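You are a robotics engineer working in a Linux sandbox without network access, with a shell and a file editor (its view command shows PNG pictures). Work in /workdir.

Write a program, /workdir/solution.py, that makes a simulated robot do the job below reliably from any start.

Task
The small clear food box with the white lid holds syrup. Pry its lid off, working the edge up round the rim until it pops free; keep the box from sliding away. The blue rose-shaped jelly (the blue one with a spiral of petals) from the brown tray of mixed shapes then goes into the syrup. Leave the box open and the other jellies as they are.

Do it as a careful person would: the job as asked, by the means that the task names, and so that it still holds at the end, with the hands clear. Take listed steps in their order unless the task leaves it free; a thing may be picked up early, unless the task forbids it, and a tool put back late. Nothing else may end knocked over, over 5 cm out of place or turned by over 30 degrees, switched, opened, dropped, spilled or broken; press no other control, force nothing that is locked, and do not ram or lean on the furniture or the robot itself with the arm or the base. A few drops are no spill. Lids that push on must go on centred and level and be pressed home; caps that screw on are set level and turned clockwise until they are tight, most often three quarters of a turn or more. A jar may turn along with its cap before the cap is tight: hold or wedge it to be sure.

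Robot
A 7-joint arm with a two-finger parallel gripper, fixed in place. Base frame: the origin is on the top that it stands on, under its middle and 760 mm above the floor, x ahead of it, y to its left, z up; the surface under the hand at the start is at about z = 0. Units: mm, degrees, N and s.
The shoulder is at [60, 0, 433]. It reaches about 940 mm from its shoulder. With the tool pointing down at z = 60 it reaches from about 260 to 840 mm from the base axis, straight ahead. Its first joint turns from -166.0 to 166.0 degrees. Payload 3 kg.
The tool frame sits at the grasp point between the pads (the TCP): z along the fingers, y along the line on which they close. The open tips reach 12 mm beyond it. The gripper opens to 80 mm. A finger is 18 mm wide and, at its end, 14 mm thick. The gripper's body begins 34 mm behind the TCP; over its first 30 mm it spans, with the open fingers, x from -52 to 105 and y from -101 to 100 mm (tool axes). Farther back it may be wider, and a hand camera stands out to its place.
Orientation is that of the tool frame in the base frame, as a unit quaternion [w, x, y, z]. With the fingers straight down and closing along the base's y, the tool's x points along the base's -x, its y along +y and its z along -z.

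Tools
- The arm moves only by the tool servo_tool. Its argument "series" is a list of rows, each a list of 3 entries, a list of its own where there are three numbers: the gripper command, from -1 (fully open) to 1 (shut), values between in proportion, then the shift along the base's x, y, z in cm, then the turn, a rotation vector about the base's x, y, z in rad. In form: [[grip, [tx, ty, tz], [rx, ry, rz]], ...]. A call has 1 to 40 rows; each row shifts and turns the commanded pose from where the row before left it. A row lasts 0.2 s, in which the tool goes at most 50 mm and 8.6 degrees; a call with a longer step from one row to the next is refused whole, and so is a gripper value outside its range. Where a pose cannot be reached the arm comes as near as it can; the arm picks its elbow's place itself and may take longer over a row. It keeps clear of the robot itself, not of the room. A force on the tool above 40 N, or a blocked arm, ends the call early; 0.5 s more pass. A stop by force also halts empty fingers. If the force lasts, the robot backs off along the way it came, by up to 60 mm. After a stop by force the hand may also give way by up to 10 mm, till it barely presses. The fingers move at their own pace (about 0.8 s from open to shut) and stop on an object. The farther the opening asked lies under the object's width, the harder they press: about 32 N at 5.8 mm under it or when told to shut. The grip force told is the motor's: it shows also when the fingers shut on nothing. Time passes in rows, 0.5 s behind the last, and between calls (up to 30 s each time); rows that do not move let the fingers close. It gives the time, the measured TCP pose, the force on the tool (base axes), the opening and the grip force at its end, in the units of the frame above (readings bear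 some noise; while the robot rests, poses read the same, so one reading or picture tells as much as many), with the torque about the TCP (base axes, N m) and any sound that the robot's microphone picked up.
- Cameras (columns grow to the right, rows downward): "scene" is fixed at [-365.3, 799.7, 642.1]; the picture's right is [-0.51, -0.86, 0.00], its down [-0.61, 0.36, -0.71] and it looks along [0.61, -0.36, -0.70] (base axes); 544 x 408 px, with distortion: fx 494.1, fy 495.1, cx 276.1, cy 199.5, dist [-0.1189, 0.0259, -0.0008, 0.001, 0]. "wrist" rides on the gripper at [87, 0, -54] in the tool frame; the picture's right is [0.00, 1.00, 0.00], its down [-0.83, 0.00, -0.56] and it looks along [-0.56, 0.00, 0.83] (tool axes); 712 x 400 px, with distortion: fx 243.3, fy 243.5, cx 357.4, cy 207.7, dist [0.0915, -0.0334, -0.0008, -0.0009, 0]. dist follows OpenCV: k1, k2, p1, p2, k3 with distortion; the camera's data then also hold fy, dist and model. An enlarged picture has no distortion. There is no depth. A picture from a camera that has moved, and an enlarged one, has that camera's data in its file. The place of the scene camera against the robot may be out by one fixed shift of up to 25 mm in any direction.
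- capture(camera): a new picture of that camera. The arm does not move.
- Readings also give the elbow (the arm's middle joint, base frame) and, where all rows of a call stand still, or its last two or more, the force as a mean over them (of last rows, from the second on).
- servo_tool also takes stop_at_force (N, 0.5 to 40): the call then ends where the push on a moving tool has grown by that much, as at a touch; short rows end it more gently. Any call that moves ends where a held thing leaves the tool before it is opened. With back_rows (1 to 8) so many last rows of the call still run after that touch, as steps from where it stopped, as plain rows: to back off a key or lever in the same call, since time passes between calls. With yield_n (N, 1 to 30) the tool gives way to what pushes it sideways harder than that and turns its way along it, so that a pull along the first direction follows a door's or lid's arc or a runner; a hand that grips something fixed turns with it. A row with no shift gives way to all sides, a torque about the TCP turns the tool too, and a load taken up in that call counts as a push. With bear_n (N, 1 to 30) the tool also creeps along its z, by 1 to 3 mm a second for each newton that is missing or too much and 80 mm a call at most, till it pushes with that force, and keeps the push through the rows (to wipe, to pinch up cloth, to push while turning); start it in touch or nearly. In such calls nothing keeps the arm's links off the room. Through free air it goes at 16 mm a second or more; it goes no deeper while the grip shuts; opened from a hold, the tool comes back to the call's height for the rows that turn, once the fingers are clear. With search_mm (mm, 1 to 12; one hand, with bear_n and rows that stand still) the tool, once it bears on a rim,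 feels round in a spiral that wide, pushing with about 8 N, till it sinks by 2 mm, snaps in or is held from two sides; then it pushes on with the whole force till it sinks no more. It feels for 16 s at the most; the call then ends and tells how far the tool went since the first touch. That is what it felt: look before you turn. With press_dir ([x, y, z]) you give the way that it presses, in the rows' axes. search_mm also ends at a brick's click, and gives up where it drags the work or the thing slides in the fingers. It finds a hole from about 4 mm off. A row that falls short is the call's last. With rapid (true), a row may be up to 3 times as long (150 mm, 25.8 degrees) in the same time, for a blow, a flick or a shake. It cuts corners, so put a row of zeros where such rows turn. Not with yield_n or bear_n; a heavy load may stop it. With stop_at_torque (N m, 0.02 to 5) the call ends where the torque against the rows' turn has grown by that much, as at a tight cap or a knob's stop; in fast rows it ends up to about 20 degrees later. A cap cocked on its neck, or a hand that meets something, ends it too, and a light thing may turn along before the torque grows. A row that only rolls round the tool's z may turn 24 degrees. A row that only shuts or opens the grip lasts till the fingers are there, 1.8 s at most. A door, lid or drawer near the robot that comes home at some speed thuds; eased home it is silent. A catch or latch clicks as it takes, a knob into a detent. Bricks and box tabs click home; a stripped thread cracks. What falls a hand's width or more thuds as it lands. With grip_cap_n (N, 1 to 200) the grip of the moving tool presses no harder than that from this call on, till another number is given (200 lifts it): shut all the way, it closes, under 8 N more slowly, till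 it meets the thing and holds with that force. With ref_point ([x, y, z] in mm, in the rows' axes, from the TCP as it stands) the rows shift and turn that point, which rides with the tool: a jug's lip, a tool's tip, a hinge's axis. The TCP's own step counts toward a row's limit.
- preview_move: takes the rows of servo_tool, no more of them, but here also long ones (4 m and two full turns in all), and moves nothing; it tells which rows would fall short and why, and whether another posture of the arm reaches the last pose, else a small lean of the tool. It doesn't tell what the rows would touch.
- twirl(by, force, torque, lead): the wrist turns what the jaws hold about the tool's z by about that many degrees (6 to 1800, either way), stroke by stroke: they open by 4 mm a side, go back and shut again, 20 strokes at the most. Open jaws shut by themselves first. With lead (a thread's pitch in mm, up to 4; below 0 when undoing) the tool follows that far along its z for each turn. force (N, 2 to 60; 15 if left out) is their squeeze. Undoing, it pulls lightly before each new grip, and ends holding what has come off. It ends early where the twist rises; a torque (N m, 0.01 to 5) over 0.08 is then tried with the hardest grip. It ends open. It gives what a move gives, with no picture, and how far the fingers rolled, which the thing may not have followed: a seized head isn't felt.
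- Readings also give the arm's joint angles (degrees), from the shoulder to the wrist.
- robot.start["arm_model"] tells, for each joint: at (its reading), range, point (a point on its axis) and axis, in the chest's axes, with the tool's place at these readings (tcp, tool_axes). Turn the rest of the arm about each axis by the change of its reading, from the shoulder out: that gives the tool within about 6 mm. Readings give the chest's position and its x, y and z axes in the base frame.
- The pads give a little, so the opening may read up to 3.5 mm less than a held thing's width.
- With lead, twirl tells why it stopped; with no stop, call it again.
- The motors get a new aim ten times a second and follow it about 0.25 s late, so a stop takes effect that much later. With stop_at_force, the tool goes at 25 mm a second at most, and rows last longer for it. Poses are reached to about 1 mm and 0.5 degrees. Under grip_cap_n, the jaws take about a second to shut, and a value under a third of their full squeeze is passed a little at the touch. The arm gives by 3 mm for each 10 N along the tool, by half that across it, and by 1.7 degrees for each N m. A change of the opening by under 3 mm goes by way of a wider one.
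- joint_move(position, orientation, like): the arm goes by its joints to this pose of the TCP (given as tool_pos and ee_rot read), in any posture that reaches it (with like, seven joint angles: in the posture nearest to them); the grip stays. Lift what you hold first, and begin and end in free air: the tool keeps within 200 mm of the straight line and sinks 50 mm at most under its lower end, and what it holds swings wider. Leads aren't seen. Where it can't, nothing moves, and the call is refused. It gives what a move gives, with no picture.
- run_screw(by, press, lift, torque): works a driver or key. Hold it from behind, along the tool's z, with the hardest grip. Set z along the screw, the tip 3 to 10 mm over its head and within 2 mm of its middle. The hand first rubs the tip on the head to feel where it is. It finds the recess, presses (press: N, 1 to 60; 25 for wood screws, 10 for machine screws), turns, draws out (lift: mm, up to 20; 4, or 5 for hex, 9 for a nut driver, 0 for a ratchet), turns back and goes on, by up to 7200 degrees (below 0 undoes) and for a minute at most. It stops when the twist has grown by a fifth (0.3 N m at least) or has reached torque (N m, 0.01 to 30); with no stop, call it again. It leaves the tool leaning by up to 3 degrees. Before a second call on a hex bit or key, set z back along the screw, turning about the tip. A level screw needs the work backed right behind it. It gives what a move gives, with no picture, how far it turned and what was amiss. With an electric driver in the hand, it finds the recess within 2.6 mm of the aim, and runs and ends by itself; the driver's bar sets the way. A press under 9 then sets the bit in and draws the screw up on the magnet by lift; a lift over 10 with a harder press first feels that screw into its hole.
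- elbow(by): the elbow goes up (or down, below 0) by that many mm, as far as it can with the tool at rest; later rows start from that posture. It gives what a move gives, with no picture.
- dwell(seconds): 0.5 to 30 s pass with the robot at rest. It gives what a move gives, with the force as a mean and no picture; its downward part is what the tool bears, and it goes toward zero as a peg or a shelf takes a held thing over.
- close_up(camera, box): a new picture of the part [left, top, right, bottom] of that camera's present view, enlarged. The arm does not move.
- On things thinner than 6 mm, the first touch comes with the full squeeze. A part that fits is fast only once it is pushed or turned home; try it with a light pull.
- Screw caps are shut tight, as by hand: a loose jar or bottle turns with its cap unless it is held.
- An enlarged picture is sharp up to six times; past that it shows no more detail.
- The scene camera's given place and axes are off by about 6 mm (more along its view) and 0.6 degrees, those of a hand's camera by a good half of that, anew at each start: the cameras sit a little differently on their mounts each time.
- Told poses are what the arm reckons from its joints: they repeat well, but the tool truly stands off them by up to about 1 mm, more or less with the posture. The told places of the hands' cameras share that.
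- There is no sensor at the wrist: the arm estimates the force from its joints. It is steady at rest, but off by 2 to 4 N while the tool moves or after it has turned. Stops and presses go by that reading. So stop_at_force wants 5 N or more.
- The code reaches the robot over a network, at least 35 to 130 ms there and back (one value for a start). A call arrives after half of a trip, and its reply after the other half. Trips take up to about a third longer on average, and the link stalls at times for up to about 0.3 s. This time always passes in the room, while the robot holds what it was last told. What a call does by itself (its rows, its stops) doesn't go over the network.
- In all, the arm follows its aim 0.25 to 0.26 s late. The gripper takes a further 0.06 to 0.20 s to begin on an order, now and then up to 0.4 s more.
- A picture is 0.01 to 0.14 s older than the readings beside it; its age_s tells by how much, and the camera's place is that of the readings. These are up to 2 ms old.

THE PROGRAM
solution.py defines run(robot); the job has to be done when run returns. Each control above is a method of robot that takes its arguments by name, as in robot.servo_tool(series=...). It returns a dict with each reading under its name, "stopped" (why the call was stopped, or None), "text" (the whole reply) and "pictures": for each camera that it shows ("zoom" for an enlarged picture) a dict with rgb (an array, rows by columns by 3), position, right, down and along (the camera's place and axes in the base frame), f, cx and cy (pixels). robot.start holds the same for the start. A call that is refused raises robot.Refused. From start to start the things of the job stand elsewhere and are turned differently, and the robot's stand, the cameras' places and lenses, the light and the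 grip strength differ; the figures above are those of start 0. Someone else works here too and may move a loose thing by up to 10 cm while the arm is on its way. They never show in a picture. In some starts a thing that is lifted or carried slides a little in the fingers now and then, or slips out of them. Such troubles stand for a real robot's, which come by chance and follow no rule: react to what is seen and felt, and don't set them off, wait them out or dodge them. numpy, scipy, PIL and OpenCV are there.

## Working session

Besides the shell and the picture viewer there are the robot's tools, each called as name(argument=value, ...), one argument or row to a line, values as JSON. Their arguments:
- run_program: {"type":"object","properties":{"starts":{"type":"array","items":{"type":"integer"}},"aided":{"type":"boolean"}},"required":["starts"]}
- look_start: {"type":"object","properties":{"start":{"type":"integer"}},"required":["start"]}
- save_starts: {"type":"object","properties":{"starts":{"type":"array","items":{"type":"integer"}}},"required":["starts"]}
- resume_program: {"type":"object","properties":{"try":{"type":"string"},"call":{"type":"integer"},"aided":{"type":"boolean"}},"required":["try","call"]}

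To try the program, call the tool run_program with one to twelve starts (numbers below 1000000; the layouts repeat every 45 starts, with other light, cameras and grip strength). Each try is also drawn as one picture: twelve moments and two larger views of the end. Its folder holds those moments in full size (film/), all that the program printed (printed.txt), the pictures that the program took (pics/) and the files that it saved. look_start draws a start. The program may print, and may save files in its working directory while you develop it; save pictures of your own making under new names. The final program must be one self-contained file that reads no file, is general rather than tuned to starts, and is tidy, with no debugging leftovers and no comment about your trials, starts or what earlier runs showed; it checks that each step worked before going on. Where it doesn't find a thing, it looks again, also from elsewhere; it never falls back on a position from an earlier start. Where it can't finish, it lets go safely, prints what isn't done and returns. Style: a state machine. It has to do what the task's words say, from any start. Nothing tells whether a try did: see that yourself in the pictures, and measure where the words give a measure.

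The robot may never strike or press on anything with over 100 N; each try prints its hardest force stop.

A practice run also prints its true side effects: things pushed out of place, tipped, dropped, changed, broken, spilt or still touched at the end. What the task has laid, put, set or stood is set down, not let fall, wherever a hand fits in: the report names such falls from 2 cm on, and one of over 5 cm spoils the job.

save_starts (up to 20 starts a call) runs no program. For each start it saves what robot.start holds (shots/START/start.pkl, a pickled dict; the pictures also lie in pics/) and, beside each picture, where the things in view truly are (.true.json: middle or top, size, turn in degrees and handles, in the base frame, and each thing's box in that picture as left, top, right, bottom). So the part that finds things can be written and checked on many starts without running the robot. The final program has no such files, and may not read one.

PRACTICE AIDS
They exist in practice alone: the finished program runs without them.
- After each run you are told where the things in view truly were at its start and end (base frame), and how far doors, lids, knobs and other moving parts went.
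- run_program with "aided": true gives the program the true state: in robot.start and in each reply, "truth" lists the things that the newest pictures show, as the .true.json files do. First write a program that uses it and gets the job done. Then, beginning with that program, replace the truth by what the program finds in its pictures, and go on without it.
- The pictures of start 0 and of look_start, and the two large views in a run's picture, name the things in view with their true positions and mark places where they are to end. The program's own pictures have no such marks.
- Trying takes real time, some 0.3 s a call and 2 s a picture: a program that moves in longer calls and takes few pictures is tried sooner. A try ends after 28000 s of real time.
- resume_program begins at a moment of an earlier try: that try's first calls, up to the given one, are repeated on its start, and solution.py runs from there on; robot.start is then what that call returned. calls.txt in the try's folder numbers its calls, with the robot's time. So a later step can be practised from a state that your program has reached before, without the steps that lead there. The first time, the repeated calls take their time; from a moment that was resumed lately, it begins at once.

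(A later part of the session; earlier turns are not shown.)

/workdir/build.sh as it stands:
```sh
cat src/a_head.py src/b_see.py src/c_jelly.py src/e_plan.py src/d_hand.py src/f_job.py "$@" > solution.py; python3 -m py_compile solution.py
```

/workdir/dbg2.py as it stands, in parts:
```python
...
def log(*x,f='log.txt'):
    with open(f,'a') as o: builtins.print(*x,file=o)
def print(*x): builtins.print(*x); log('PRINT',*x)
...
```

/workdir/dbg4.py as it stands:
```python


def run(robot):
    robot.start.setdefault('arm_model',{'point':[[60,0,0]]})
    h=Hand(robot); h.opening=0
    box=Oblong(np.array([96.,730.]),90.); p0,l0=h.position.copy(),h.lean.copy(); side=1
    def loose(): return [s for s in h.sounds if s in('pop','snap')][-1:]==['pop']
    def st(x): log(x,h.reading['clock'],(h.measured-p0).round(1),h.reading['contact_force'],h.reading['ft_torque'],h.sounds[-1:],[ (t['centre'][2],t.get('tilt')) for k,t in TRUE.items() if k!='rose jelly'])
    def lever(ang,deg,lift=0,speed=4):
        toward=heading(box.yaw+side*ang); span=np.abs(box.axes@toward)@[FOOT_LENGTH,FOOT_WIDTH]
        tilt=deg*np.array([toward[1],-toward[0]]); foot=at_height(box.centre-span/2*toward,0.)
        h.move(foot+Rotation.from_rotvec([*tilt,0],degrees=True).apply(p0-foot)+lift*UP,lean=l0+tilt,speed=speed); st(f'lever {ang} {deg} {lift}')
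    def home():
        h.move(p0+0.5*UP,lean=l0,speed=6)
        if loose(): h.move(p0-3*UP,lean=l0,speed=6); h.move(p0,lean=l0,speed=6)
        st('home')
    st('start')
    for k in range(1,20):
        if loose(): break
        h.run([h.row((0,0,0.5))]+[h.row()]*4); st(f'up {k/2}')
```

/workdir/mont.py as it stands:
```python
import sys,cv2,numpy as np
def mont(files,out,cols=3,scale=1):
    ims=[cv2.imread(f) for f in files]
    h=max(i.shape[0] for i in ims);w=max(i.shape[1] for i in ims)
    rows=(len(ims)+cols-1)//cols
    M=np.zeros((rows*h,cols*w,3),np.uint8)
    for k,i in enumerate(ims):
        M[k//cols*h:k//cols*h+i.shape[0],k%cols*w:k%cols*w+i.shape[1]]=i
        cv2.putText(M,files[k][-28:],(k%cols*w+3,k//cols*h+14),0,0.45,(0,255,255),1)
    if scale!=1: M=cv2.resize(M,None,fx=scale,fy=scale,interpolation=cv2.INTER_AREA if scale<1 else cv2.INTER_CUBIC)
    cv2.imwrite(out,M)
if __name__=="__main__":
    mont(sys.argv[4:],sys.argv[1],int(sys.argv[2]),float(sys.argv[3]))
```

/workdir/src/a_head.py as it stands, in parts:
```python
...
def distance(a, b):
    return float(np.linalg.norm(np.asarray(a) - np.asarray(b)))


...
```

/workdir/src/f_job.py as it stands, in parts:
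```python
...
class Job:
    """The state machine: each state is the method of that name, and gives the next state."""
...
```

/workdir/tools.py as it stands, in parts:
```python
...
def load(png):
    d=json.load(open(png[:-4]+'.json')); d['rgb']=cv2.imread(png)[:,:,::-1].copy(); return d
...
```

View /workdir/v/b.png

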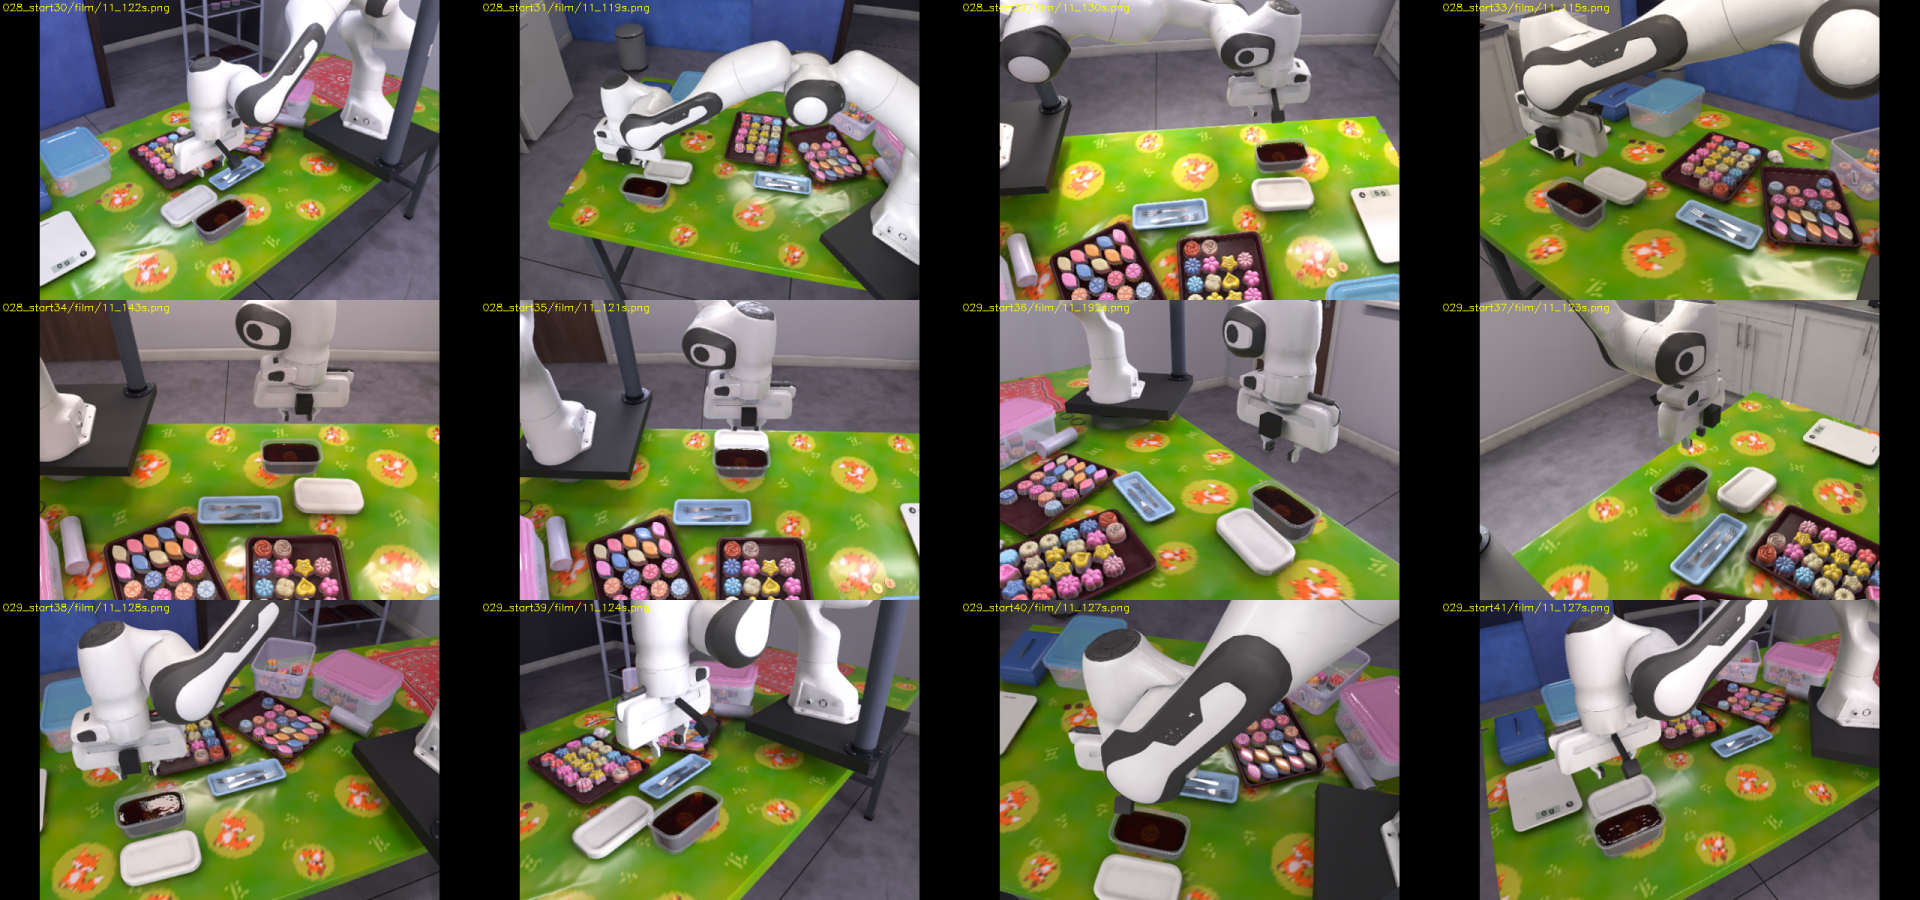

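View /workdir/runs/029_start38/film.png

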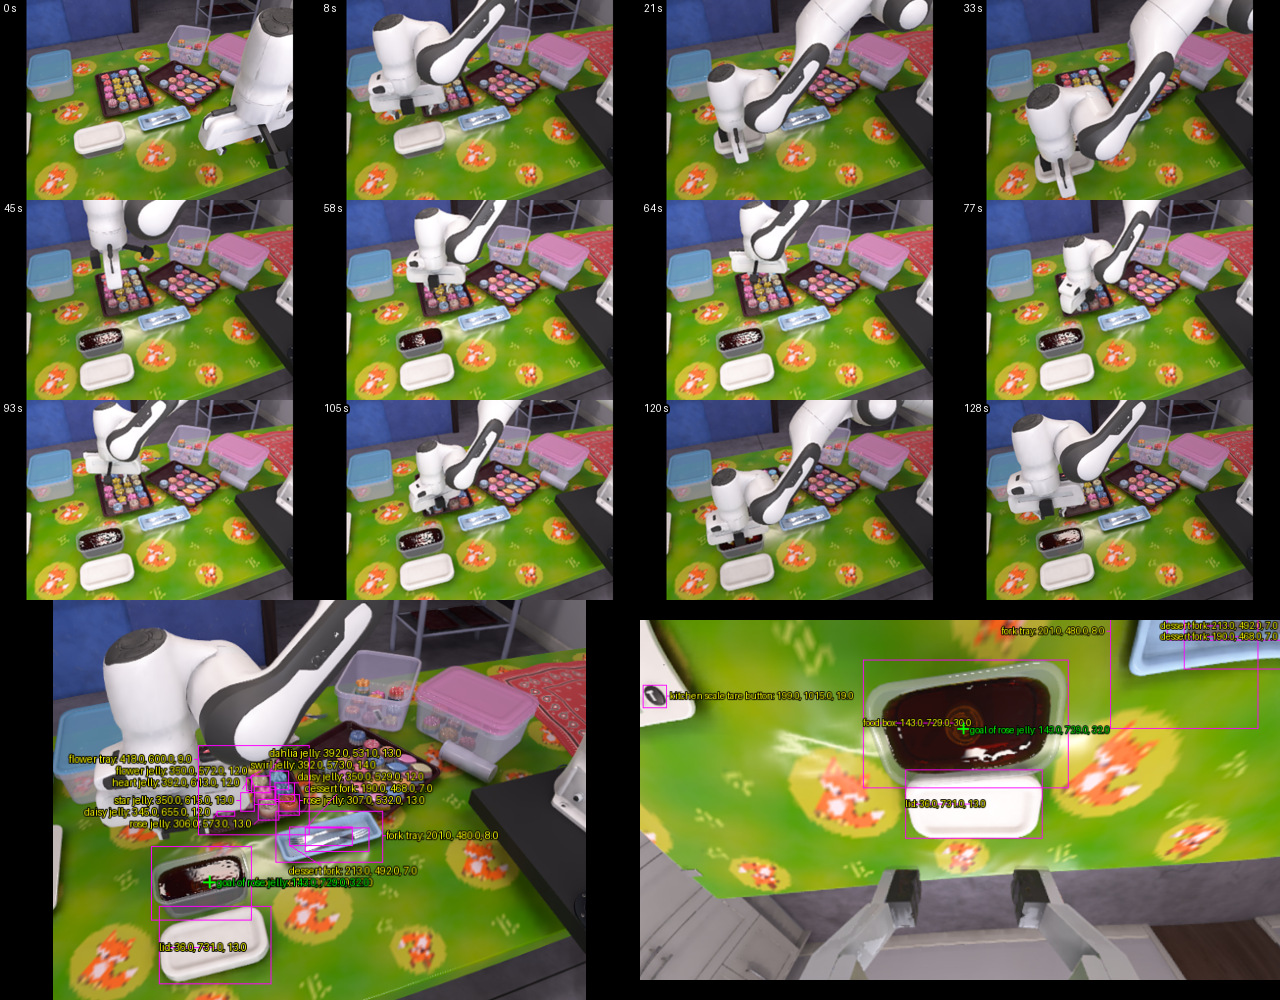

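```bash
cd /workdir && cp solution.py final_029.py && md5sum solution.py runs/029_start41/solution.py && tail -32 runs/029_start41/calls.txt | cut -c1-170; cat dbg2.py; cat mkfault.py; ls runs/029_start41/pics | grep png | tail -12
```

```text
c3767f3d12d2b86530dd4b1eb181f8d1  solution.py
c3767f3d12d2b86530dd4b1eb181f8d1  runs/029_start41/solution.py
46 74.3 s servo_tool
47 75.5 s servo_tool
48 76.9 s servo_tool
49 78.2 s servo_tool
50 80.0 s servo_tool
51 81.5 s servo_tool
52 81.6 s capture
53 81.7 s close_up
54 87.4 s servo_tool
55 87.5 s capture
56 87.6 s close_up
57 89.9 s servo_tool
58 90.7 s servo_tool
59 90.8 s capture
60 92.2 s servo_tool
61 95.4 s servo_tool
62 97.6 s servo_tool
63 100.8 s servo_tool
64 106.0 s servo_tool
65 106.0 s capture
66 107.3 s servo_tool
67 111.5 s servo_tool
68 112.8 s servo_tool
69 116.4 s servo_tool
70 117.6 s servo_tool
71 118.6 s servo_tool
72 118.7 s capture
73 118.8 s close_up
74 124.8 s servo_tool
75 124.9 s capture
76 125.0 s close_up
77 126.5 s servo_tool


import builtins, pickle, time
np.set_printoptions(precision=1, suppress=True, linewidth=200)
def log(*x,f='log.txt'):
    with open(f,'a') as o: builtins.print(*x,file=o)
def print(*x): builtins.print(*x); log('PRINT',*x)
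KEYS=('clock','tool_pos','ee_rot','contact_force','ft_torque','gripper_','joint angles','elbow','joints allow','chest','mean force')
TRUE={}; NCALL=[0]
_call=Hand.call
def _call2(self,control,**a):
    r=_call(self,control,**a); NCALL[0]+=1
    for n in ('food box','lid','rose jelly'):
        for t in [t for t in r.get('truth') or [] if t['name']==n][:1]: TRUE[n]=t
    if 'tool_pos' in r:
        ex=[l[:90] for l in r['text'].split('\n') if not l.startswith(KEYS)]
        log(NCALL[0],r['clock'],r['tool_pos'],np.round(r['joint angles']).astype(int),r['contact_force'],r['gripper_width'],r['gripper_force'],ex or '',tr(),f='moves.txt')
    else: log(NCALL[0],control,a,f='moves.txt')
    return r
Hand.call=_call2
def tr(): return ' | '.join(f"{n[-3:]} {t['centre']} {t.get('yaw','')} t{t.get('tilt','')}" for n,t in TRUE.items()).replace('.0','').replace(', ',',')
_step=Job.step
def _step2(self,state):
    log('==',state.name,f='moves.txt'); t0=time.process_time()
    n=_step(self,state); h=self.hand; x=''
    if state in(State.FIND_BOX,State.MEASURE_LID,State.CARRY_ROSE,State.CHECK_ROSE) and self.box: x=f'box {self.box.centre} y{self.box.yaw:.0f} r{self.box.rise:.0f} cam{h.camera_error}'
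    if state is State.PINCH_LID: x=f'rests {[((r.centre-self.box.centre)@self.box.axes.T).round().tolist()+[round(r.score)] for r in self.rests[:3]]}'
    if state in(State.FIND_ROSE,State.MEASURE_ROSE): x=f'rose {self.rose} cam{h.camera_error}'
    if n in(State.SLIDE_ROSE,State.PICK_ROSE):
        a=self.surroundings; x+=' deep %d %.1f shallow %d %.1f'%(*a.best_facing(a.below_rim,48),*a.best_facing(a.above_rim,44))
    log(NCALL[0],state.name,h.reading['clock'],h.measured.round(),f'l{np.linalg.norm(h.lean):.0f} w{h.width} cpu{time.process_time()-t0:.1f}',x,'||',tr(),h.sounds if state is State.PRY_LID else '')
    return n
Job.step=_step2
import sys,pickle,numpy as np
# usage: mkfault.py start:STATE:frac:tilt ...
T={}
for a in sys.argv[1:]:
    s,st,fr,ti=a.split(':')
    d=pickle.load(open(f'shots/{s}/start.pkl','rb'))
    T[tuple(np.round(d['pictures']['scene']['position']).astype(int).tolist())]=(st,float(fr),float(ti))
open('dbg3.py','w').write('''

FAULTS=%r
F=[None,None]
_init=Job.__init__
def _init2(self,robot):
    _init(self,robot); p=robot.start['pictures']['scene']['position']
    F[0]=next((v for k,v in FAULTS.items() if distance(k,p)<2),None); log('FAULT',F[0])
Job.__init__=_init2
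_step3=Job.step
def _step4(self,state):
    F[1]=state.name; return _step3(self,state)
Job.step=_step4
_move=Hand.move
def _move2(self,position,facing=None,lean=None,speed=150.,**o):
    if F[0] and F[1].startswith(F[0][0]) and distance(position,self.position)>18 and self.opening==0:
        st,fr,ti=F[0]; F[0]=None
        p=self.position+(position-self.position)*fr
        f=self.facing if facing is None else self.facing+(facing-self.facing)*fr
        _move(self,p,f,None,speed); l=self.lean
        if ti: _move(self,p,f,-ti*heading(f+90),speed)
        cap=3 if self.width>20 else 200
        self.grip(self.width+14,cap)
        if cap==200: _move(self,p+10*UP,f,l,speed)
        if ti: _move(self,p,f,l,speed)
        self.grip(0,cap); log('DROPPED at',p)
        self.reading=dict(self.reading,stopped='the held thing left the tool')
        return False
    return _move(self,position,facing,lean,speed,**o)
Hand.move=_move2
'''%T)
048_zoom.png
051_wrist.png
065_wrist.png
066_zoom.png
069_wrist.png
070_zoom.png
073_wrist.png
081_wrist.png
090_wrist.png
091_zoom.png
094_wrist.png
095_zoom.png
```

```bash
cd /workdir && python3 - <<'E'
import glob,json,cv2,numpy as np
from mont import mont
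fs=[]
for d in sorted(glob.glob('runs/028_*')+glob.glob('runs/029_*')):
    ws=sorted(glob.glob(d+'/pics/*_wrist.png'))
    # the picture taken at carry height (camera z about 157)
    c=[w for w in ws if abs(json.load(open(w[:-4]+'.json'))['position'][2]-157)<3]
    fs.append(c[-1])
mont(fs,'v/a.png',4,0.55)
E
```

```text
Traceback (most recent call last):
  File "<stdin>", line 8, in <module>
IndexError: list index out of range
```

View /workdir/v/a.png

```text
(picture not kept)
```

```bash
cd /workdir && python3 - <<'E'
import glob,json,cv2,numpy as np
from mont import mont
fs=[]
for d in sorted(glob.glob('runs/028_*')+glob.glob('runs/029_*')):
    ws=sorted(glob.glob(d+'/pics/*_wrist.png'))
    zs=[json.load(open(w[:-4]+'.json'))['position'][2] for w in ws]
    print(d,np.round(zs[-6:]))
    c=[w for w,z in zip(ws,zs) if abs(z-(zs[-1]-57))<5]
    fs.append(c[-1])
mont(fs,'v/c.png',4,0.55)
E
```

```text
runs/028_start30 [194. 194. 123. 156. 214. 214.]
runs/028_start31 [122. 193. 194. 122. 156. 212.]
runs/028_start32 [124. 195. 195. 123. 156. 214.]
runs/028_start33 [123. 194. 194. 123. 156. 213.]
runs/028_start34 [119. 190. 191. 119. 153. 210.]
runs/028_start35 [194. 194. 122. 156. 214. 214.]
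runs/029_start36 [274. 193. 193. 154. 212. 212.]
runs/029_start37 [195. 194. 122. 156. 213. 214.]
runs/029_start38 [123. 194. 194. 122. 156. 213.]
runs/029_start39 [194. 194. 123. 156. 214. 214.]
runs/029_start40 [193. 193. 122. 156. 213. 214.]
runs/029_start41 [194. 193. 123. 157. 214. 214.]
```

View /workdir/v/c.png

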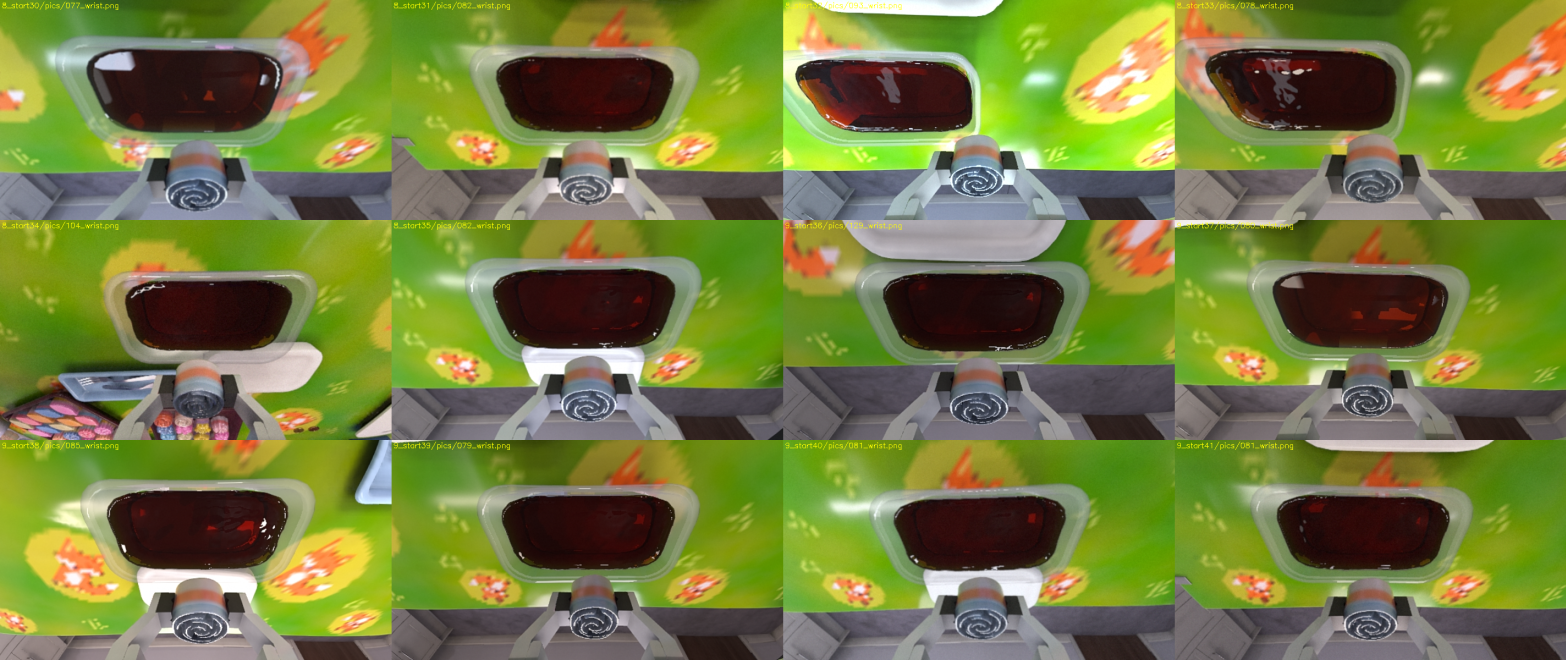

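```bash
cd /workdir && ls shots | tr '\n' ' ' && cat > mkshift.py <<'E'
import sys,pickle,numpy as np
# shifts of the program's own beliefs: {start: [(before state, thing, along, across), ...]}
P=eval(sys.argv[1]); T={}
for s,v in P.items():
    d=pickle.load(open(f'shots/{s}/start.pkl','rb'))
    T[tuple(np.round(d['pictures']['scene']['position']).astype(int).tolist())]=v
open('dbg4.py','w').write('''

SHIFTS=%r
S=[]
_init=Job.__init__
def _init2(self,robot):
    _init(self,robot); p=robot.start['pictures']['scene']['position']
    S[:]=next((v for k,v in SHIFTS.items() if distance(k,p)<2),[]); log('SHIFTS',S)
Job.__init__=_init2
_step3=Job.step
def _step4(self,state):
    if S and state.name in S[0][0]:
        _,thing,a,c=S.pop(0); d=np.array([a,c])@self.box.axes
        if thing=='box':
            self.box=replace(self.box,centre=self.box.centre+d)
            self.rests=[replace(r,centre=r.centre+d) for r in self.rests]
        else: self.rose=self.rose+d
        log('SHIFTED',thing,d)
    return _step3(self,state)
Job.step=_step4
'''%T)
E
python3 mkshift.py "{0:[('MEASURE_LID','box',70,70),('MEASURE_ROSE','rose',-43,0),('CARRY_ROSE','box',100,0)],3:[('PINCH_LID','box',0,95),('SLIDE_ROSE PICK_ROSE','rose',-43,0),('CARRY_ROSE','box',0,100)],5:[('PINCH_LID','box',-60,0),('SLIDE_ROSE PICK_ROSE','rose',-85,0),('CARRY_ROSE','box',0,-100)],9:[('PINCH_LID','box',10,-20),('MEASURE_ROSE','rose',60,-70),('CARRY_ROSE','box',-60,40)]}" && sh build.sh dbg2.py dbg4.py
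```

```text
0 1 10 11 12 13 14 15 16 17 18 19 2 20 21 22 23 24 25 26 27 28 29 3 4 5 6 7 8 9 
```

run_program(
  starts=[0,3,5,9],
  aided=true,
)

```text
start 0: the program ran to its end; ended at 122 s after 77 calls; force stops 0; side effects: none; picture: runs/030_start0/film.png
truly, at the start (base frame, mm): food box middle [0.0, 654.0, 30.0], turned -90.0 degrees; rose jelly middle [258.0, 667.0, 13.0]; dessert fork middle [140.0, 518.0, 7.0], turned -88.0 degrees; fork tray middle [151.0, 530.0, 8.0], turned -89.0 degrees; leaf jelly middle [208.0, 400.0, 13.0]; dessert fork middle [163.0, 542.0, 7.0], turned 92.0 degrees; leaf jelly middle [222.0, 364.0, 13.0]; leaf jelly middle [253.0, 423.0, 13.0]; leaf jelly middle [258.0, 386.0, 13.0]; lid middle [0.0, 654.0, 59.0], turned -90.0 degrees; leaf jelly middle [242.0, 334.0, 13.0]; blossom jelly middle [300.0, 439.0, 11.0]; leaf jelly middle [279.0, 358.0, 13.0]; rose jelly middle [257.0, 582.0, 13.0]; leaf jelly middle [255.0, 300.0, 13.0]; blossom jelly middle [315.0, 397.0, 11.0]
truly, at the end (base frame, mm): food box middle [0.0, 655.0, 30.0], turned -90.0 degrees; lid middle [120.0, 743.0, 13.0], turned -90.0 degrees; dessert fork middle [140.0, 518.0, 7.0], turned -88.0 degrees; fork tray middle [151.0, 530.0, 8.0], turned -89.0 degrees; star jelly middle [300.0, 665.0, 13.0]; daisy jelly middle [295.0, 705.0, 12.0]; heart jelly middle [342.0, 663.0, 12.0]; flower jelly middle [341.0, 713.0, 12.0]; leaf jelly middle [222.0, 364.0, 13.0]; flower tray middle [368.0, 650.0, 9.0], turned -89.0 degrees
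truly, parts that move: kitchen scale tare button slides from 0 (shut) to 2 (open) mm: -0 at the start, -0 to -0 on the way, -0 at the end
Done: the lid is off and the blue rose jelly is in the syrup.

start 3: the program ran to its end; ended at 172 s after 111 calls; force stops 0; side effects: none; picture: runs/030_start3/film.png
truly, at the start (base frame, mm): food box middle [679.0, 608.0, 30.0], turned -135.0 degrees; rose jelly middle [654.0, 219.0, 13.0]; dessert fork middle [465.0, 197.0, 7.0], turned -133.0 degrees; fork tray middle [482.0, 197.0, 8.0], turned -134.0 degrees; dessert fork middle [498.0, 198.0, 7.0], turned 47.0 degrees; rose jelly middle [622.0, 189.0, 13.0]; rose jelly middle [593.0, 159.0, 13.0]; leaf jelly middle [430.0, 65.0, 13.0]; flower jelly middle [651.0, 157.0, 12.0]; daisy jelly middle [621.0, 127.0, 12.0]; star jelly middle [682.0, 188.0, 13.0]; daisy jelly middle [708.0, 219.0, 12.0]; leaf jelly middle [478.0, 50.0, 13.0]; lid middle [679.0, 608.0, 59.0], turned -135.0 degrees
truly, at the end (base frame, mm): food box middle [679.0, 610.0, 30.0], turned -135.0 degrees; lid middle [743.0, 500.0, 13.0], turned -136.0 degrees; kitchen scale tare button middle [858.0, 577.0, 19.0], slid to -0.0 (shut 0.0, open 2.0); kitchen scale middle [958.0, 555.0, 9.0], turned -135.0 degrees; coin middle [905.0, 361.0, 1.0], turned -135.0 degrees; coin middle [831.0, 279.0, 1.0], turned -55.0 degrees; daisy jelly middle [708.0, 219.0, 12.0]; coin middle [889.0, 330.0, 1.0], turned -95.0 degrees; rose jelly middle [621.0, 189.0, 13.0]; star jelly middle [682.0, 188.0, 13.0]; flower jelly middle [745.0, 193.0, 12.0]; dessert fork middle [498.0, 198.0, 7.0], turned 47.0 degrees; flower jelly middle [651.0, 157.0, 12.0]; fork tray middle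 [482.0, 197.0, 8.0], turned -134.0 degrees; rose jelly middle [593.0, 159.0, 13.0]; heart jelly middle [711.0, 156.0, 12.0]
truly, parts that move: kitchen scale tare button slides from 0 (shut) to 2 (open) mm: -0 at the start, -0 to -0 on the way, -0 at the end
Done: the lid is off and the blue rose jelly is in the syrup.

start 5: the program ran to its end; ended at 222 s after 143 calls; force stops 0; side effects: none; picture: runs/030_start5/film.png
truly, at the start (base frame, mm): food box middle [0.0, 780.0, 30.0], turned -90.0 degrees; rose jelly middle [258.0, 467.0, 13.0]; dessert fork middle [162.0, 342.0, 7.0], turned 92.0 degrees; fork tray middle [151.0, 330.0, 8.0], turned -89.0 degrees; dessert fork middle [140.0, 318.0, 7.0], turned -88.0 degrees; rose jelly middle [256.0, 423.0, 13.0]; lid middle [0.0, 780.0, 59.0], turned -90.0 degrees; rose jelly middle [257.0, 382.0, 13.0]; daisy jelly middle [295.0, 505.0, 12.0]; star jelly middle [300.0, 465.0, 13.0]; flower jelly middle [299.0, 422.0, 12.0]; daisy jelly middle [299.0, 379.0, 12.0]; flower jelly middle [340.0, 513.0, 12.0]; heart jelly middle [342.0, 463.0, 12.0]; swirl jelly middle [342.0, 423.0, 14.0]; dahlia jelly middle [342.0, 381.0, 13.0]
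truly, at the end (base frame, mm): food box middle [-1.0, 781.0, 30.0], turned -90.0 degrees; lid middle [130.0, 704.0, 13.0], turned -91.0 degrees; kitchen scale tare button middle [149.0, 865.0, 19.0], slid to -0.0 (shut 0.0, open 2.0); kitchen scale middle [235.0, 920.0, 9.0], turned -90.0 degrees; coin middle [335.0, 745.0, 1.0], turned -90.0 degrees; coin middle [345.0, 712.0, 1.0], turned -50.0 degrees; coin middle [340.0, 635.0, 1.0], turned -10.0 degrees; daisy jelly middle [295.0, 505.0, 12.0]; flower jelly middle [340.0, 513.0, 12.0]
truly, parts that move: kitchen scale tare button slides from 0 (shut) to 2 (open) mm: -0 at the start, -0 to -0 on the way, -0 at the end; cash box lid turns from 0 (shut) to 105 (open) degrees: -0 at the start, -0 to -0 on the way, -0 at the end
The lid is no longer in the fingers; looking for it.
Done: the lid is off and the blue rose jelly is in the syrup.

start 9: the program ran to its end; ended at 150 s after 100 calls; force stops 0; side effects: none; picture: runs/030_start9/film.png
truly, at the start (base frame, mm): food box middle [667.0, 597.0, 30.0], turned -135.0 degrees; rose jelly middle [689.0, 254.0, 13.0]; leaf jelly middle [460.0, -53.0, 13.0]; leaf jelly middle [469.0, -16.0, 13.0]; leaf jelly middle [419.0, -37.0, 13.0]; order box lid middle [358.0, -251.0, 110.0], turned -107.0 degrees; blossom jelly middle [508.0, -59.0, 11.0]; leaf jelly middle [428.0, -3.0, 13.0]; cup lid middle [387.0, -122.0, 25.0], turned 66.0 degrees; box lid middle [361.0, -245.0, 98.0], turned -109.0 degrees; barcode sticker middle [569.0, -152.0, 46.0], turned -163.0 degrees; blossom jelly middle [519.0, -16.0, 11.0]; leaf jelly middle [486.0, 20.0, 13.0]; leaf jelly middle [443.0, 30.0, 13.0]; blossom jelly middle [551.0,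 -67.0, 11.0]; blossom jelly middle [563.0, -25.0, 11.0]
truly, at the end (base frame, mm): food box middle [668.0, 597.0, 30.0], turned -135.0 degrees; lid middle [739.0, 497.0, 13.0], turned -135.0 degrees; kitchen scale tare button middle [894.0, 613.0, 19.0], slid to -0.0 (shut 0.0, open 2.0); daisy jelly middle [743.0, 255.0, 12.0]; rose jelly middle [657.0, 224.0, 13.0]; fork tray middle [517.0, 233.0, 8.0], turned -134.0 degrees; star jelly middle [718.0, 223.0, 13.0]; coin middle [866.0, 315.0, 1.0], turned -55.0 degrees; kitchen scale middle [993.0, 591.0, 9.0], turned -135.0 degrees; coin middle [940.0, 396.0, 1.0], turned -135.0 degrees; rose jelly middle [628.0, 195.0, 13.0]; coin middle [924.0, 366.0, 1.0], turned -95.0 degrees; flower jelly middle [780.0, 228.0, 12.0]; flower jelly middle [687.0, 193.0, 12.0]
truly, parts that move: kitchen scale tare button slides from 0 (shut) to 2 (open) mm: -0 at the start, -0 to -0 on the way, -0 at the end
Done: the lid is off and the blue rose jelly is in the syrup.
```

```bash
cd /workdir && cp final_029.py solution.py; for s in 0 3 5 9; do echo "== $s"; cut -d'|' -f1 runs/030_start$s/log.txt | cut -c1-125; done
```

```text
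== 0
SHIFTS [('MEASURE_LID', 'box', 70, 70), ('MEASURE_ROSE', 'rose', -43, 0), ('CARRY_ROSE', 'box', 100, 0)]
3 FIND_BOX 3.3 [ 11. 574. 300.] l0 w80.1 cpu0.5 box [  4.7 648.9] y90 r5 cam[0. 0.] 
SHIFTED box [-69.9  70.1]
5 MEASURE_LID 6.7 [-79. 717. 199.] l0 w80.1 cpu0.0 box [-65.2 719. ] y90 r5 cam[0. 0.] 
8 FIND_BOX 10.6 [-51. 637. 300.] l0 w80.1 cpu0.1 box [  4.6 649.9] y90 r5 cam[0. 0.] 
12 MEASURE_LID 19.3 [ 26. 651. 198.] l0 w80.1 cpu0.3 box [  0.4 652.6] y90 r4 cam[3.3 4.1] 
17 PINCH_LID 28.9 [ 44. 652.  76.] l0 w10.8 cpu0.1 rests [[90.0, -120.0, 2], [-200.0, -0.0, -5], [-200.0, 60.0, -6]] 
20 PRY_LID 33.3 [ 44. 652. 102.] l0 w10.8 cpu0.0  
23 LAY_LID_DOWN 42.0 [163. 742.  34.] l0 w31.8 cpu0.0  
27 FIND_BOX 47.3 [  8. 570. 300.] l0 w31.8 cpu0.2 box [  0.4 652.6] y90 r0 cam[3.3 4.1] 
35 FIND_ROSE 56.9 [228. 557. 360.] l0 w43.8 cpu1.3 rose [255.9 669.2] cam[3.3 4.1] 
SHIFTED rose [ -0. -43.]
41 MEASURE_ROSE 65.7 [284. 618. 139.] l0 w43.8 cpu0.4 rose [256.1 666.2] cam[1.2 3.5] deep 43 -5.0 shallow 43 2.0 
52 SLIDE_ROSE 81.3 [256. 686.  49.] l0 w44.1 cpu0.2  
59 MEASURE_ROSE 90.3 [228. 696. 140.] l0 w44.1 cpu0.3 rose [258.1 685.6] cam[1.4 3.5] deep 0 4.5 shallow 0 8.0 
66 PICK_ROSE 102.6 [258. 686. 103.] l0 w34.3 cpu0.1  
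SHIFTED box [  0. 100.]
68 CARRY_ROSE 106.5 [-30. 752. 103.] l0 w34.3 cpu0.1 box [  1.9 650.6] y90 r0 cam[1.4 3.5] 
72 DIP_ROSE 118.2 [  2. 650. 103.] l0 w43.0 cpu0.0  
76 CHECK_ROSE 120.3 [-28. 647. 160.] l0 w43.0 cpu0.3 box [  0.4 652.9] y90 r0 cam[1.4 3.5] 
PRINT Done: the lid is off and the blue rose jelly is in the syrup.
== 3
SHIFTS [('PINCH_LID', 'box', 0, 95), ('SLIDE_ROSE PICK_ROSE', 'rose', -43, 0), ('CARRY_ROSE', 'box', 0, 100)]
3 FIND_BOX 3.1 [616. 542. 300.] l0 w80.0 cpu0.5 box [670.4 606.9] y45 r-0 cam[0. 0.] 
7 MEASURE_LID 12.2 [648. 546. 199.] l0 w80.0 cpu0.2 box [677.3 608.9] y45 r-0 cam[ 5.5 -3.8] 
SHIFTED box [-67.2  67.2]
10 PINCH_LID 16.4 [612. 615.  98.] l21 w31.8 cpu0.1 rests [[-25.0, -130.0, 5], [-90.0, -130.0, 1], [-150.0, -110.0, -3]] 
14 FIND_BOX 20.5 [558. 612. 300.] l0 w31.8 cpu0.1 box [676.1 607.6] y45 r1 cam[ 5.5 -3.8] 
18 MEASURE_LID 29.4 [646. 544. 198.] l0 w31.8 cpu0.2 box [677.4 608.5] y45 r-0 cam[ 5.6 -3.7] 
23 PINCH_LID 38.4 [678. 548.  79.] l19 w10.8 cpu0.1 rests [[-30.0, -125.0, 6], [-90.0, -125.0, 2], [-150.0, -110.0, -3]] 
26 PRY_LID 42.8 [677. 548. 106.] l19 w10.8 cpu0.0  
29 LAY_LID_DOWN 51.3 [745. 438.  36.] l19 w31.5 cpu0.0  
33 FIND_BOX 56.2 [618. 550. 300.] l0 w31.8 cpu0.1 box [675.9 609. ] y45 r0 cam[ 5.6 -3.7] 
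41 FIND_ROSE 65.3 [649. 272. 360.] l0 w43.8 cpu0.9 rose [653.  220.6] cam[ 5.6 -3.7] 
47 MEASURE_ROSE 74.7 [663. 193. 140.] l0 w43.8 cpu0.4 rose [652.2 220.8] cam[ 4.7 -4.2] deep 3 -5.5 shallow 177 1.8 
SHIFTED rose [-30.4 -30.4]
50 SLIDE_ROSE 78.1 [622. 190.  69.] l0 w43.8 cpu0.1  
57 MEASURE_ROSE 88.1 [612. 220. 140.] l0 w43.8 cpu0.4 rose [652.6 221. ] cam[ 4.9 -4.3] deep 176 -5.5 shallow 175 1.1 
68 SLIDE_ROSE 104.0 [667. 235.  48.] l0 w44.5 cpu0.2  
75 MEASURE_ROSE 113.2 [678. 209. 140.] l0 w44.5 cpu0.3 rose [666.4 235.4] cam[ 4.9 -4.5] deep 135 2.6 shallow 135 6.1 
82 PICK_ROSE 125.5 [666. 236. 102.] l0 w34.0 cpu0.1  
SHIFTED box [-70.7  70.7]
102 CARRY_ROSE 157.9 [658. 535. 223.] l0 w34.0 cpu1.8 box [675.  610.2] y45 r0 cam[ 4.9 -4.5] 
106 DIP_ROSE 167.5 [665. 600. 103.] l28 w43.0 cpu0.0  
110 CHECK_ROSE 170.2 [646. 541. 160.] l0 w43.0 cpu0.3 box [675.4 609.9] y45 r0 cam[ 4.9 -4.5] 
PRINT Done: the lid is off and the blue rose jelly is in the syrup.
== 5
SHIFTS [('PINCH_LID', 'box', -60, 0), ('SLIDE_ROSE PICK_ROSE', 'rose', -85, 0), ('CARRY_ROSE', 'box', 0, -100)]
3 FIND_BOX 3.4 [ 12. 706. 300.] l0 w79.9 cpu0.4 box [ -1.2 775.2] y90 r4 cam[0. 0.] 
7 MEASURE_LID 12.6 [ 18. 776. 199.] l0 w79.9 cpu0.2 box [ -0.5 778.6] y90 r3 cam[ 2.6 -0.7] 
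SHIFTED box [ -0.1 -60. ]
10 PINCH_LID 16.9 [ 43. 718. 100.] l0 w31.8 cpu0.1 rests [[-50.0, -125.0, 5], [-115.0, -125.0, 0], [-55.0, -185.0, -4]] 
14 FIND_BOX 20.9 [  6. 636. 300.] l0 w31.8 cpu0.1 box [ -0.9 775.8] y90 r4 cam[ 2.6 -0.7] 
18 MEASURE_LID 30.0 [ 20. 776. 198.] l0 w31.8 cpu0.2 box [ -0.3 778.8] y90 r3 cam[ 2.8 -0.6] 
23 PINCH_LID 39.8 [ 43. 737.  76.] l0 w11.1 cpu0.1 rests [[-45.0, -120.0, 6], [-110.0, -120.0, 1], [-50.0, -180.0, -3]] 
26 PRY_LID 44.2 [ 42. 737.  96.] l0 w0.0 cpu0.0  
PRINT The lid is no longer in the fingers; looking for it.
27 LAY_LID_DOWN 45.8 [ 42. 737.  96.] l0 w31.8 cpu0.0  
31 FIND_BOX 49.5 [  7. 696. 300.] l0 w31.8 cpu0.1 box [ -2.  778.3] y90 r11 cam[ 2.8 -0.6] 
35 MEASURE_LID 58.7 [ 18. 780. 198.] l0 w31.8 cpu0.2 box [ -0.5 777.6] y90 r8 cam[ 3.4 -0.6] 
40 PINCH_LID 68.6 [-45. 736.  78.] l0 w11.1 cpu0.1 rests [[-75.0, -130.0, 2], [-135.0, -130.0, -3], [-45.0, -185.0, -4]] 
41 PRY_LID 70.7 [-45. 735. 106.] l0 w11.1 cpu0.0  
44 LAY_LID_DOWN 79.8 [ 85. 660.  34.] l0 w31.8 cpu0.0  
51 FIND_BOX 86.2 [126. 631. 300.] l0 w31.8 cpu0.6 box [ -1.  778.9] y90 r0 cam[ 3.4 -0.6] 
62 FIND_ROSE 99.2 [228. 520. 360.] l0 w44.0 cpu1.5 rose [256.6 469.6] cam[ 3.4 -0.6] 
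68 MEASURE_ROSE 107.9 [283. 458. 140.] l0 w44.0 cpu0.4 rose [256.4 466. ] cam[ 0.9 -0.4] deep 137 -5.2 shallow 44 1.5 
SHIFTED rose [ -0. -85.]
71 SLIDE_ROSE 111.7 [257. 382.  70.] l0 w44.0 cpu0.1  
78 MEASURE_ROSE 122.2 [231. 395. 141.] l0 w44.0 cpu0.3 rose [256.4 381. ] cam[ 0.9 -0.4] 
86 FIND_ROSE 132.9 [226. 519. 360.] l0 w44.0 cpu0.7 rose [255.  468.5] cam[ 0.9 -0.4] 
92 MEASURE_ROSE 142.4 [284. 458. 140.] l0 w44.0 cpu0.3 rose [256.6 465.9] cam[ 1.2 -0.9] deep 46 -4.7 shallow 44 0.9 
104 SLIDE_ROSE 159.4 [257. 488.  49.] l0 w44.0 cpu0.2  
111 MEASURE_ROSE 168.9 [230. 499. 140.] l0 w44.0 cpu0.3 rose [256.  487.1] cam[ 0.8 -0.6] deep 1 4.5 shallow 1 8.0 
118 PICK_ROSE 182.0 [256. 487. 103.] l0 w35.1 cpu0.1  
SHIFTED box [100.  -0.]
131 CARRY_ROSE 201.3 [-25. 781. 103.] l0 w35.1 cpu0.6 box [  0.  779.2] y90 r0 cam[ 0.8 -0.6] 
135 DIP_ROSE 211.8 [  0. 764. 102.] l1 w43.3 cpu0.0  
142 CHECK_ROSE 220.4 [ 30. 782. 159.] l0 w43.3 cpu0.6 box [ -2.2 779.2] y90 r0 cam[ 0.8 -0.6] 
PRINT Done: the lid is off and the blue rose jelly is in the syrup.
== 9
SHIFTS [('PINCH_LID', 'box', 10, -20), ('MEASURE_ROSE', 'rose', 60, -70), ('CARRY_ROSE', 'box', -60, 40)]
3 FIND_BOX 3.9 [607. 542. 300.] l0 w80.0 cpu0.6 box [669.1 599.3] y45 r3 cam[0. 0.] 
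7 MEASURE_LID 13.2 [648. 542. 199.] l0 w80.0 cpu0.2 box [668.  597.1] y45 r1 cam[-2.6 -0.9] 
SHIFTED box [21.2 -7.1]
10 PINCH_LID 17.5 [689. 530.  98.] l17 w31.6 cpu0.1 rests [[-25.0, -115.0, 7], [-85.0, -120.0, 3], [-50.0, -170.0, -2]] 
14 FIND_BOX 21.6 [628. 533. 300.] l0 w31.6 cpu0.2 box [667.8 596.5] y45 r4 cam[-2.6 -0.9] 
18 MEASURE_LID 30.5 [650. 543. 199.] l0 w31.6 cpu0.2 box [668.3 597.3] y45 r1 cam[-2.5 -0.7] 
23 PINCH_LID 39.7 [669. 536.  79.] l13 w10.6 cpu0.1 rests [[-20.0, -120.0, 7], [-85.0, -120.0, 3], [-45.0, -175.0, -2]] 
25 PRY_LID 43.0 [668. 537. 105.] l13 w10.8 cpu0.0  
28 LAY_LID_DOWN 51.4 [739. 438.  38.] l13 w31.8 cpu0.0  
32 FIND_BOX 55.9 [608. 540. 300.] l0 w31.8 cpu0.2 box [669.3 597.3] y45 r0 cam[-2.5 -0.7] 
43 FIND_ROSE 67.0 [666. 284. 360.] l0 w43.8 cpu1.5 rose [690.6 257. ] cam[-2.5 -0.7] 
SHIFTED rose [91.9 -7.1]
49 MEASURE_ROSE 75.4 [793. 222. 140.] l0 w43.8 cpu0.3 rose [782.5 249.9] cam[-2.5 -0.7] 
57 FIND_ROSE 84.9 [665. 285. 361.] l0 w43.8 cpu0.5 rose [690.1 256.9] cam[-2.5 -0.7] 
63 MEASURE_ROSE 94.2 [702. 229. 138.] l0 w43.8 cpu0.4 rose [689.7 255.1] cam[-3.5 -1.6] deep 3 -5.5 shallow 179 -1.1 
75 SLIDE_ROSE 109.8 [706. 270.  49.] l0 w44.0 cpu0.2  
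82 MEASURE_ROSE 118.8 [695. 298. 140.] l0 w44.0 cpu0.3 rose [706.3 271.3] cam[-3.8 -1.3] deep 149 2.5 shallow 152 5.7 
89 PICK_ROSE 131.4 [706. 271. 103.] l0 w35.6 cpu0.2  
SHIFTED box [-70.7 -14.1]
91 CARRY_ROSE 135.9 [575. 601. 102.] l0 w35.6 cpu0.1 box [664.2 596. ] y44 r0 cam[-3.8 -1.3] 
95 DIP_ROSE 145.8 [654. 586. 103.] l20 w42.8 cpu0.0  
99 CHECK_ROSE 148.1 [609. 581. 160.] l0 w42.8 cpu0.3 box [669.4 596.7] y45 r0 cam[-3.8 -1.3] 
PRINT Done: the lid is off and the blue rose jelly is in the syrup.
```

```bash
cd /workdir && sh build.sh && md5sum solution.py final_029.py runs/029_start41/solution.py && grep -c -i "truth\|open(\|pickle\|log(" solution.py; tail -4 solution.py
```

```text
c3767f3d12d2b86530dd4b1eb181f8d1  solution.py
c3767f3d12d2b86530dd4b1eb181f8d1  final_029.py
c3767f3d12d2b86530dd4b1eb181f8d1  runs/029_start41/solution.py
0


def run(robot):
    Job(robot).run()
```

run_program(
  starts=[42,43],
  aided=false,
)

```text
start 42: the program ran to its end; ended at 123 s after 82 calls; force stops 0; side effects: none; picture: runs/031_start42/film.png
truly, at the start (base frame, mm): food box middle [397.0, 565.0, 30.0], turned -135.0 degrees; rose jelly middle [583.0, 219.0, 13.0]; rose jelly middle [522.0, 159.0, 13.0]; daisy jelly middle [551.0, 127.0, 12.0]; blossom jelly middle [452.0, 28.0, 11.0]; leaf jelly middle [407.0, 50.0, 13.0]; rose jelly middle [551.0, 189.0, 13.0]; dessert fork middle [427.0, 198.0, 7.0], turned 47.0 degrees; dahlia jelly middle [582.0, 98.0, 13.0]; blossom jelly middle [504.0, 13.0, 11.0]; fork tray middle [411.0, 197.0, 8.0], turned -134.0 degrees; flower jelly middle [581.0, 157.0, 12.0]; leaf jelly middle [359.0, 65.0, 13.0]; dessert fork middle [395.0, 197.0, 7.0], turned -133.0 degrees; leaf jelly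 middle [385.0, 20.0, 13.0]; blossom jelly middle [433.0, -13.0, 11.0]
truly, at the end (base frame, mm): food box middle [397.0, 564.0, 30.0], turned -135.0 degrees; lid middle [475.0, 485.0, 13.0], turned -136.0 degrees; dessert fork middle [427.0, 198.0, 7.0], turned 47.0 degrees; fork tray middle [411.0, 197.0, 8.0], turned -134.0 degrees; dessert fork middle [395.0, 197.0, 7.0], turned -133.0 degrees
truly, parts that move: kitchen scale tare button slides from 0 (shut) to 2 (open) mm: -0 at the start, -0 to -0 on the way, -0 at the end
Done: the lid is off and the blue rose jelly is in the syrup.

start 43: the program ran to its end; ended at 164 s after 103 calls; force stops 0; side effects: none; picture: runs/031_start43/film.png
truly, at the start (base frame, mm): food box middle [50.0, 782.0, 30.0], turned -90.0 degrees; rose jelly middle [308.0, 517.0, 13.0]; rose jelly middle [306.0, 473.0, 13.0]; rose jelly middle [307.0, 432.0, 13.0]; dessert fork middle [213.0, 392.0, 7.0], turned 92.0 degrees; fork tray middle [201.0, 380.0, 8.0], turned -89.0 degrees; dessert fork middle [190.0, 368.0, 7.0], turned -88.0 degrees; flower jelly middle [350.0, 472.0, 12.0]; daisy jelly middle [350.0, 429.0, 12.0]; star jelly middle [350.0, 515.0, 13.0]; daisy jelly middle [345.0, 555.0, 12.0]; swirl jelly middle [392.0, 473.0, 14.0]; dahlia jelly middle [392.0, 431.0, 13.0]; heart jelly middle [392.0, 513.0, 12.0]; flower jelly middle [390.0, 563.0, 12.0]; leaf jelly middle [303.0, 273.0, 13.0]
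truly, at the end (base frame, mm): food box middle [51.0, 783.0, 30.0], turned -90.0 degrees; lid middle [168.0, 782.0, 13.0], turned -92.0 degrees; kitchen scale middle [285.0, 970.0, 9.0], turned -90.0 degrees; coin middle [385.0, 795.0, 1.0], turned -90.0 degrees; coin middle [395.0, 762.0, 1.0], turned -50.0 degrees; coin middle [390.0, 685.0, 1.0], turned -10.0 degrees; daisy jelly middle [345.0, 555.0, 12.0]
truly, parts that move: kitchen scale tare button slides from 0 (shut) to 2 (open) mm: -0 at the start, -0 to -0 on the way, -0 at the end
The jelly is no longer in the fingers; looking for it.
Done: the lid is off and the blue rose jelly is in the syrup.
```

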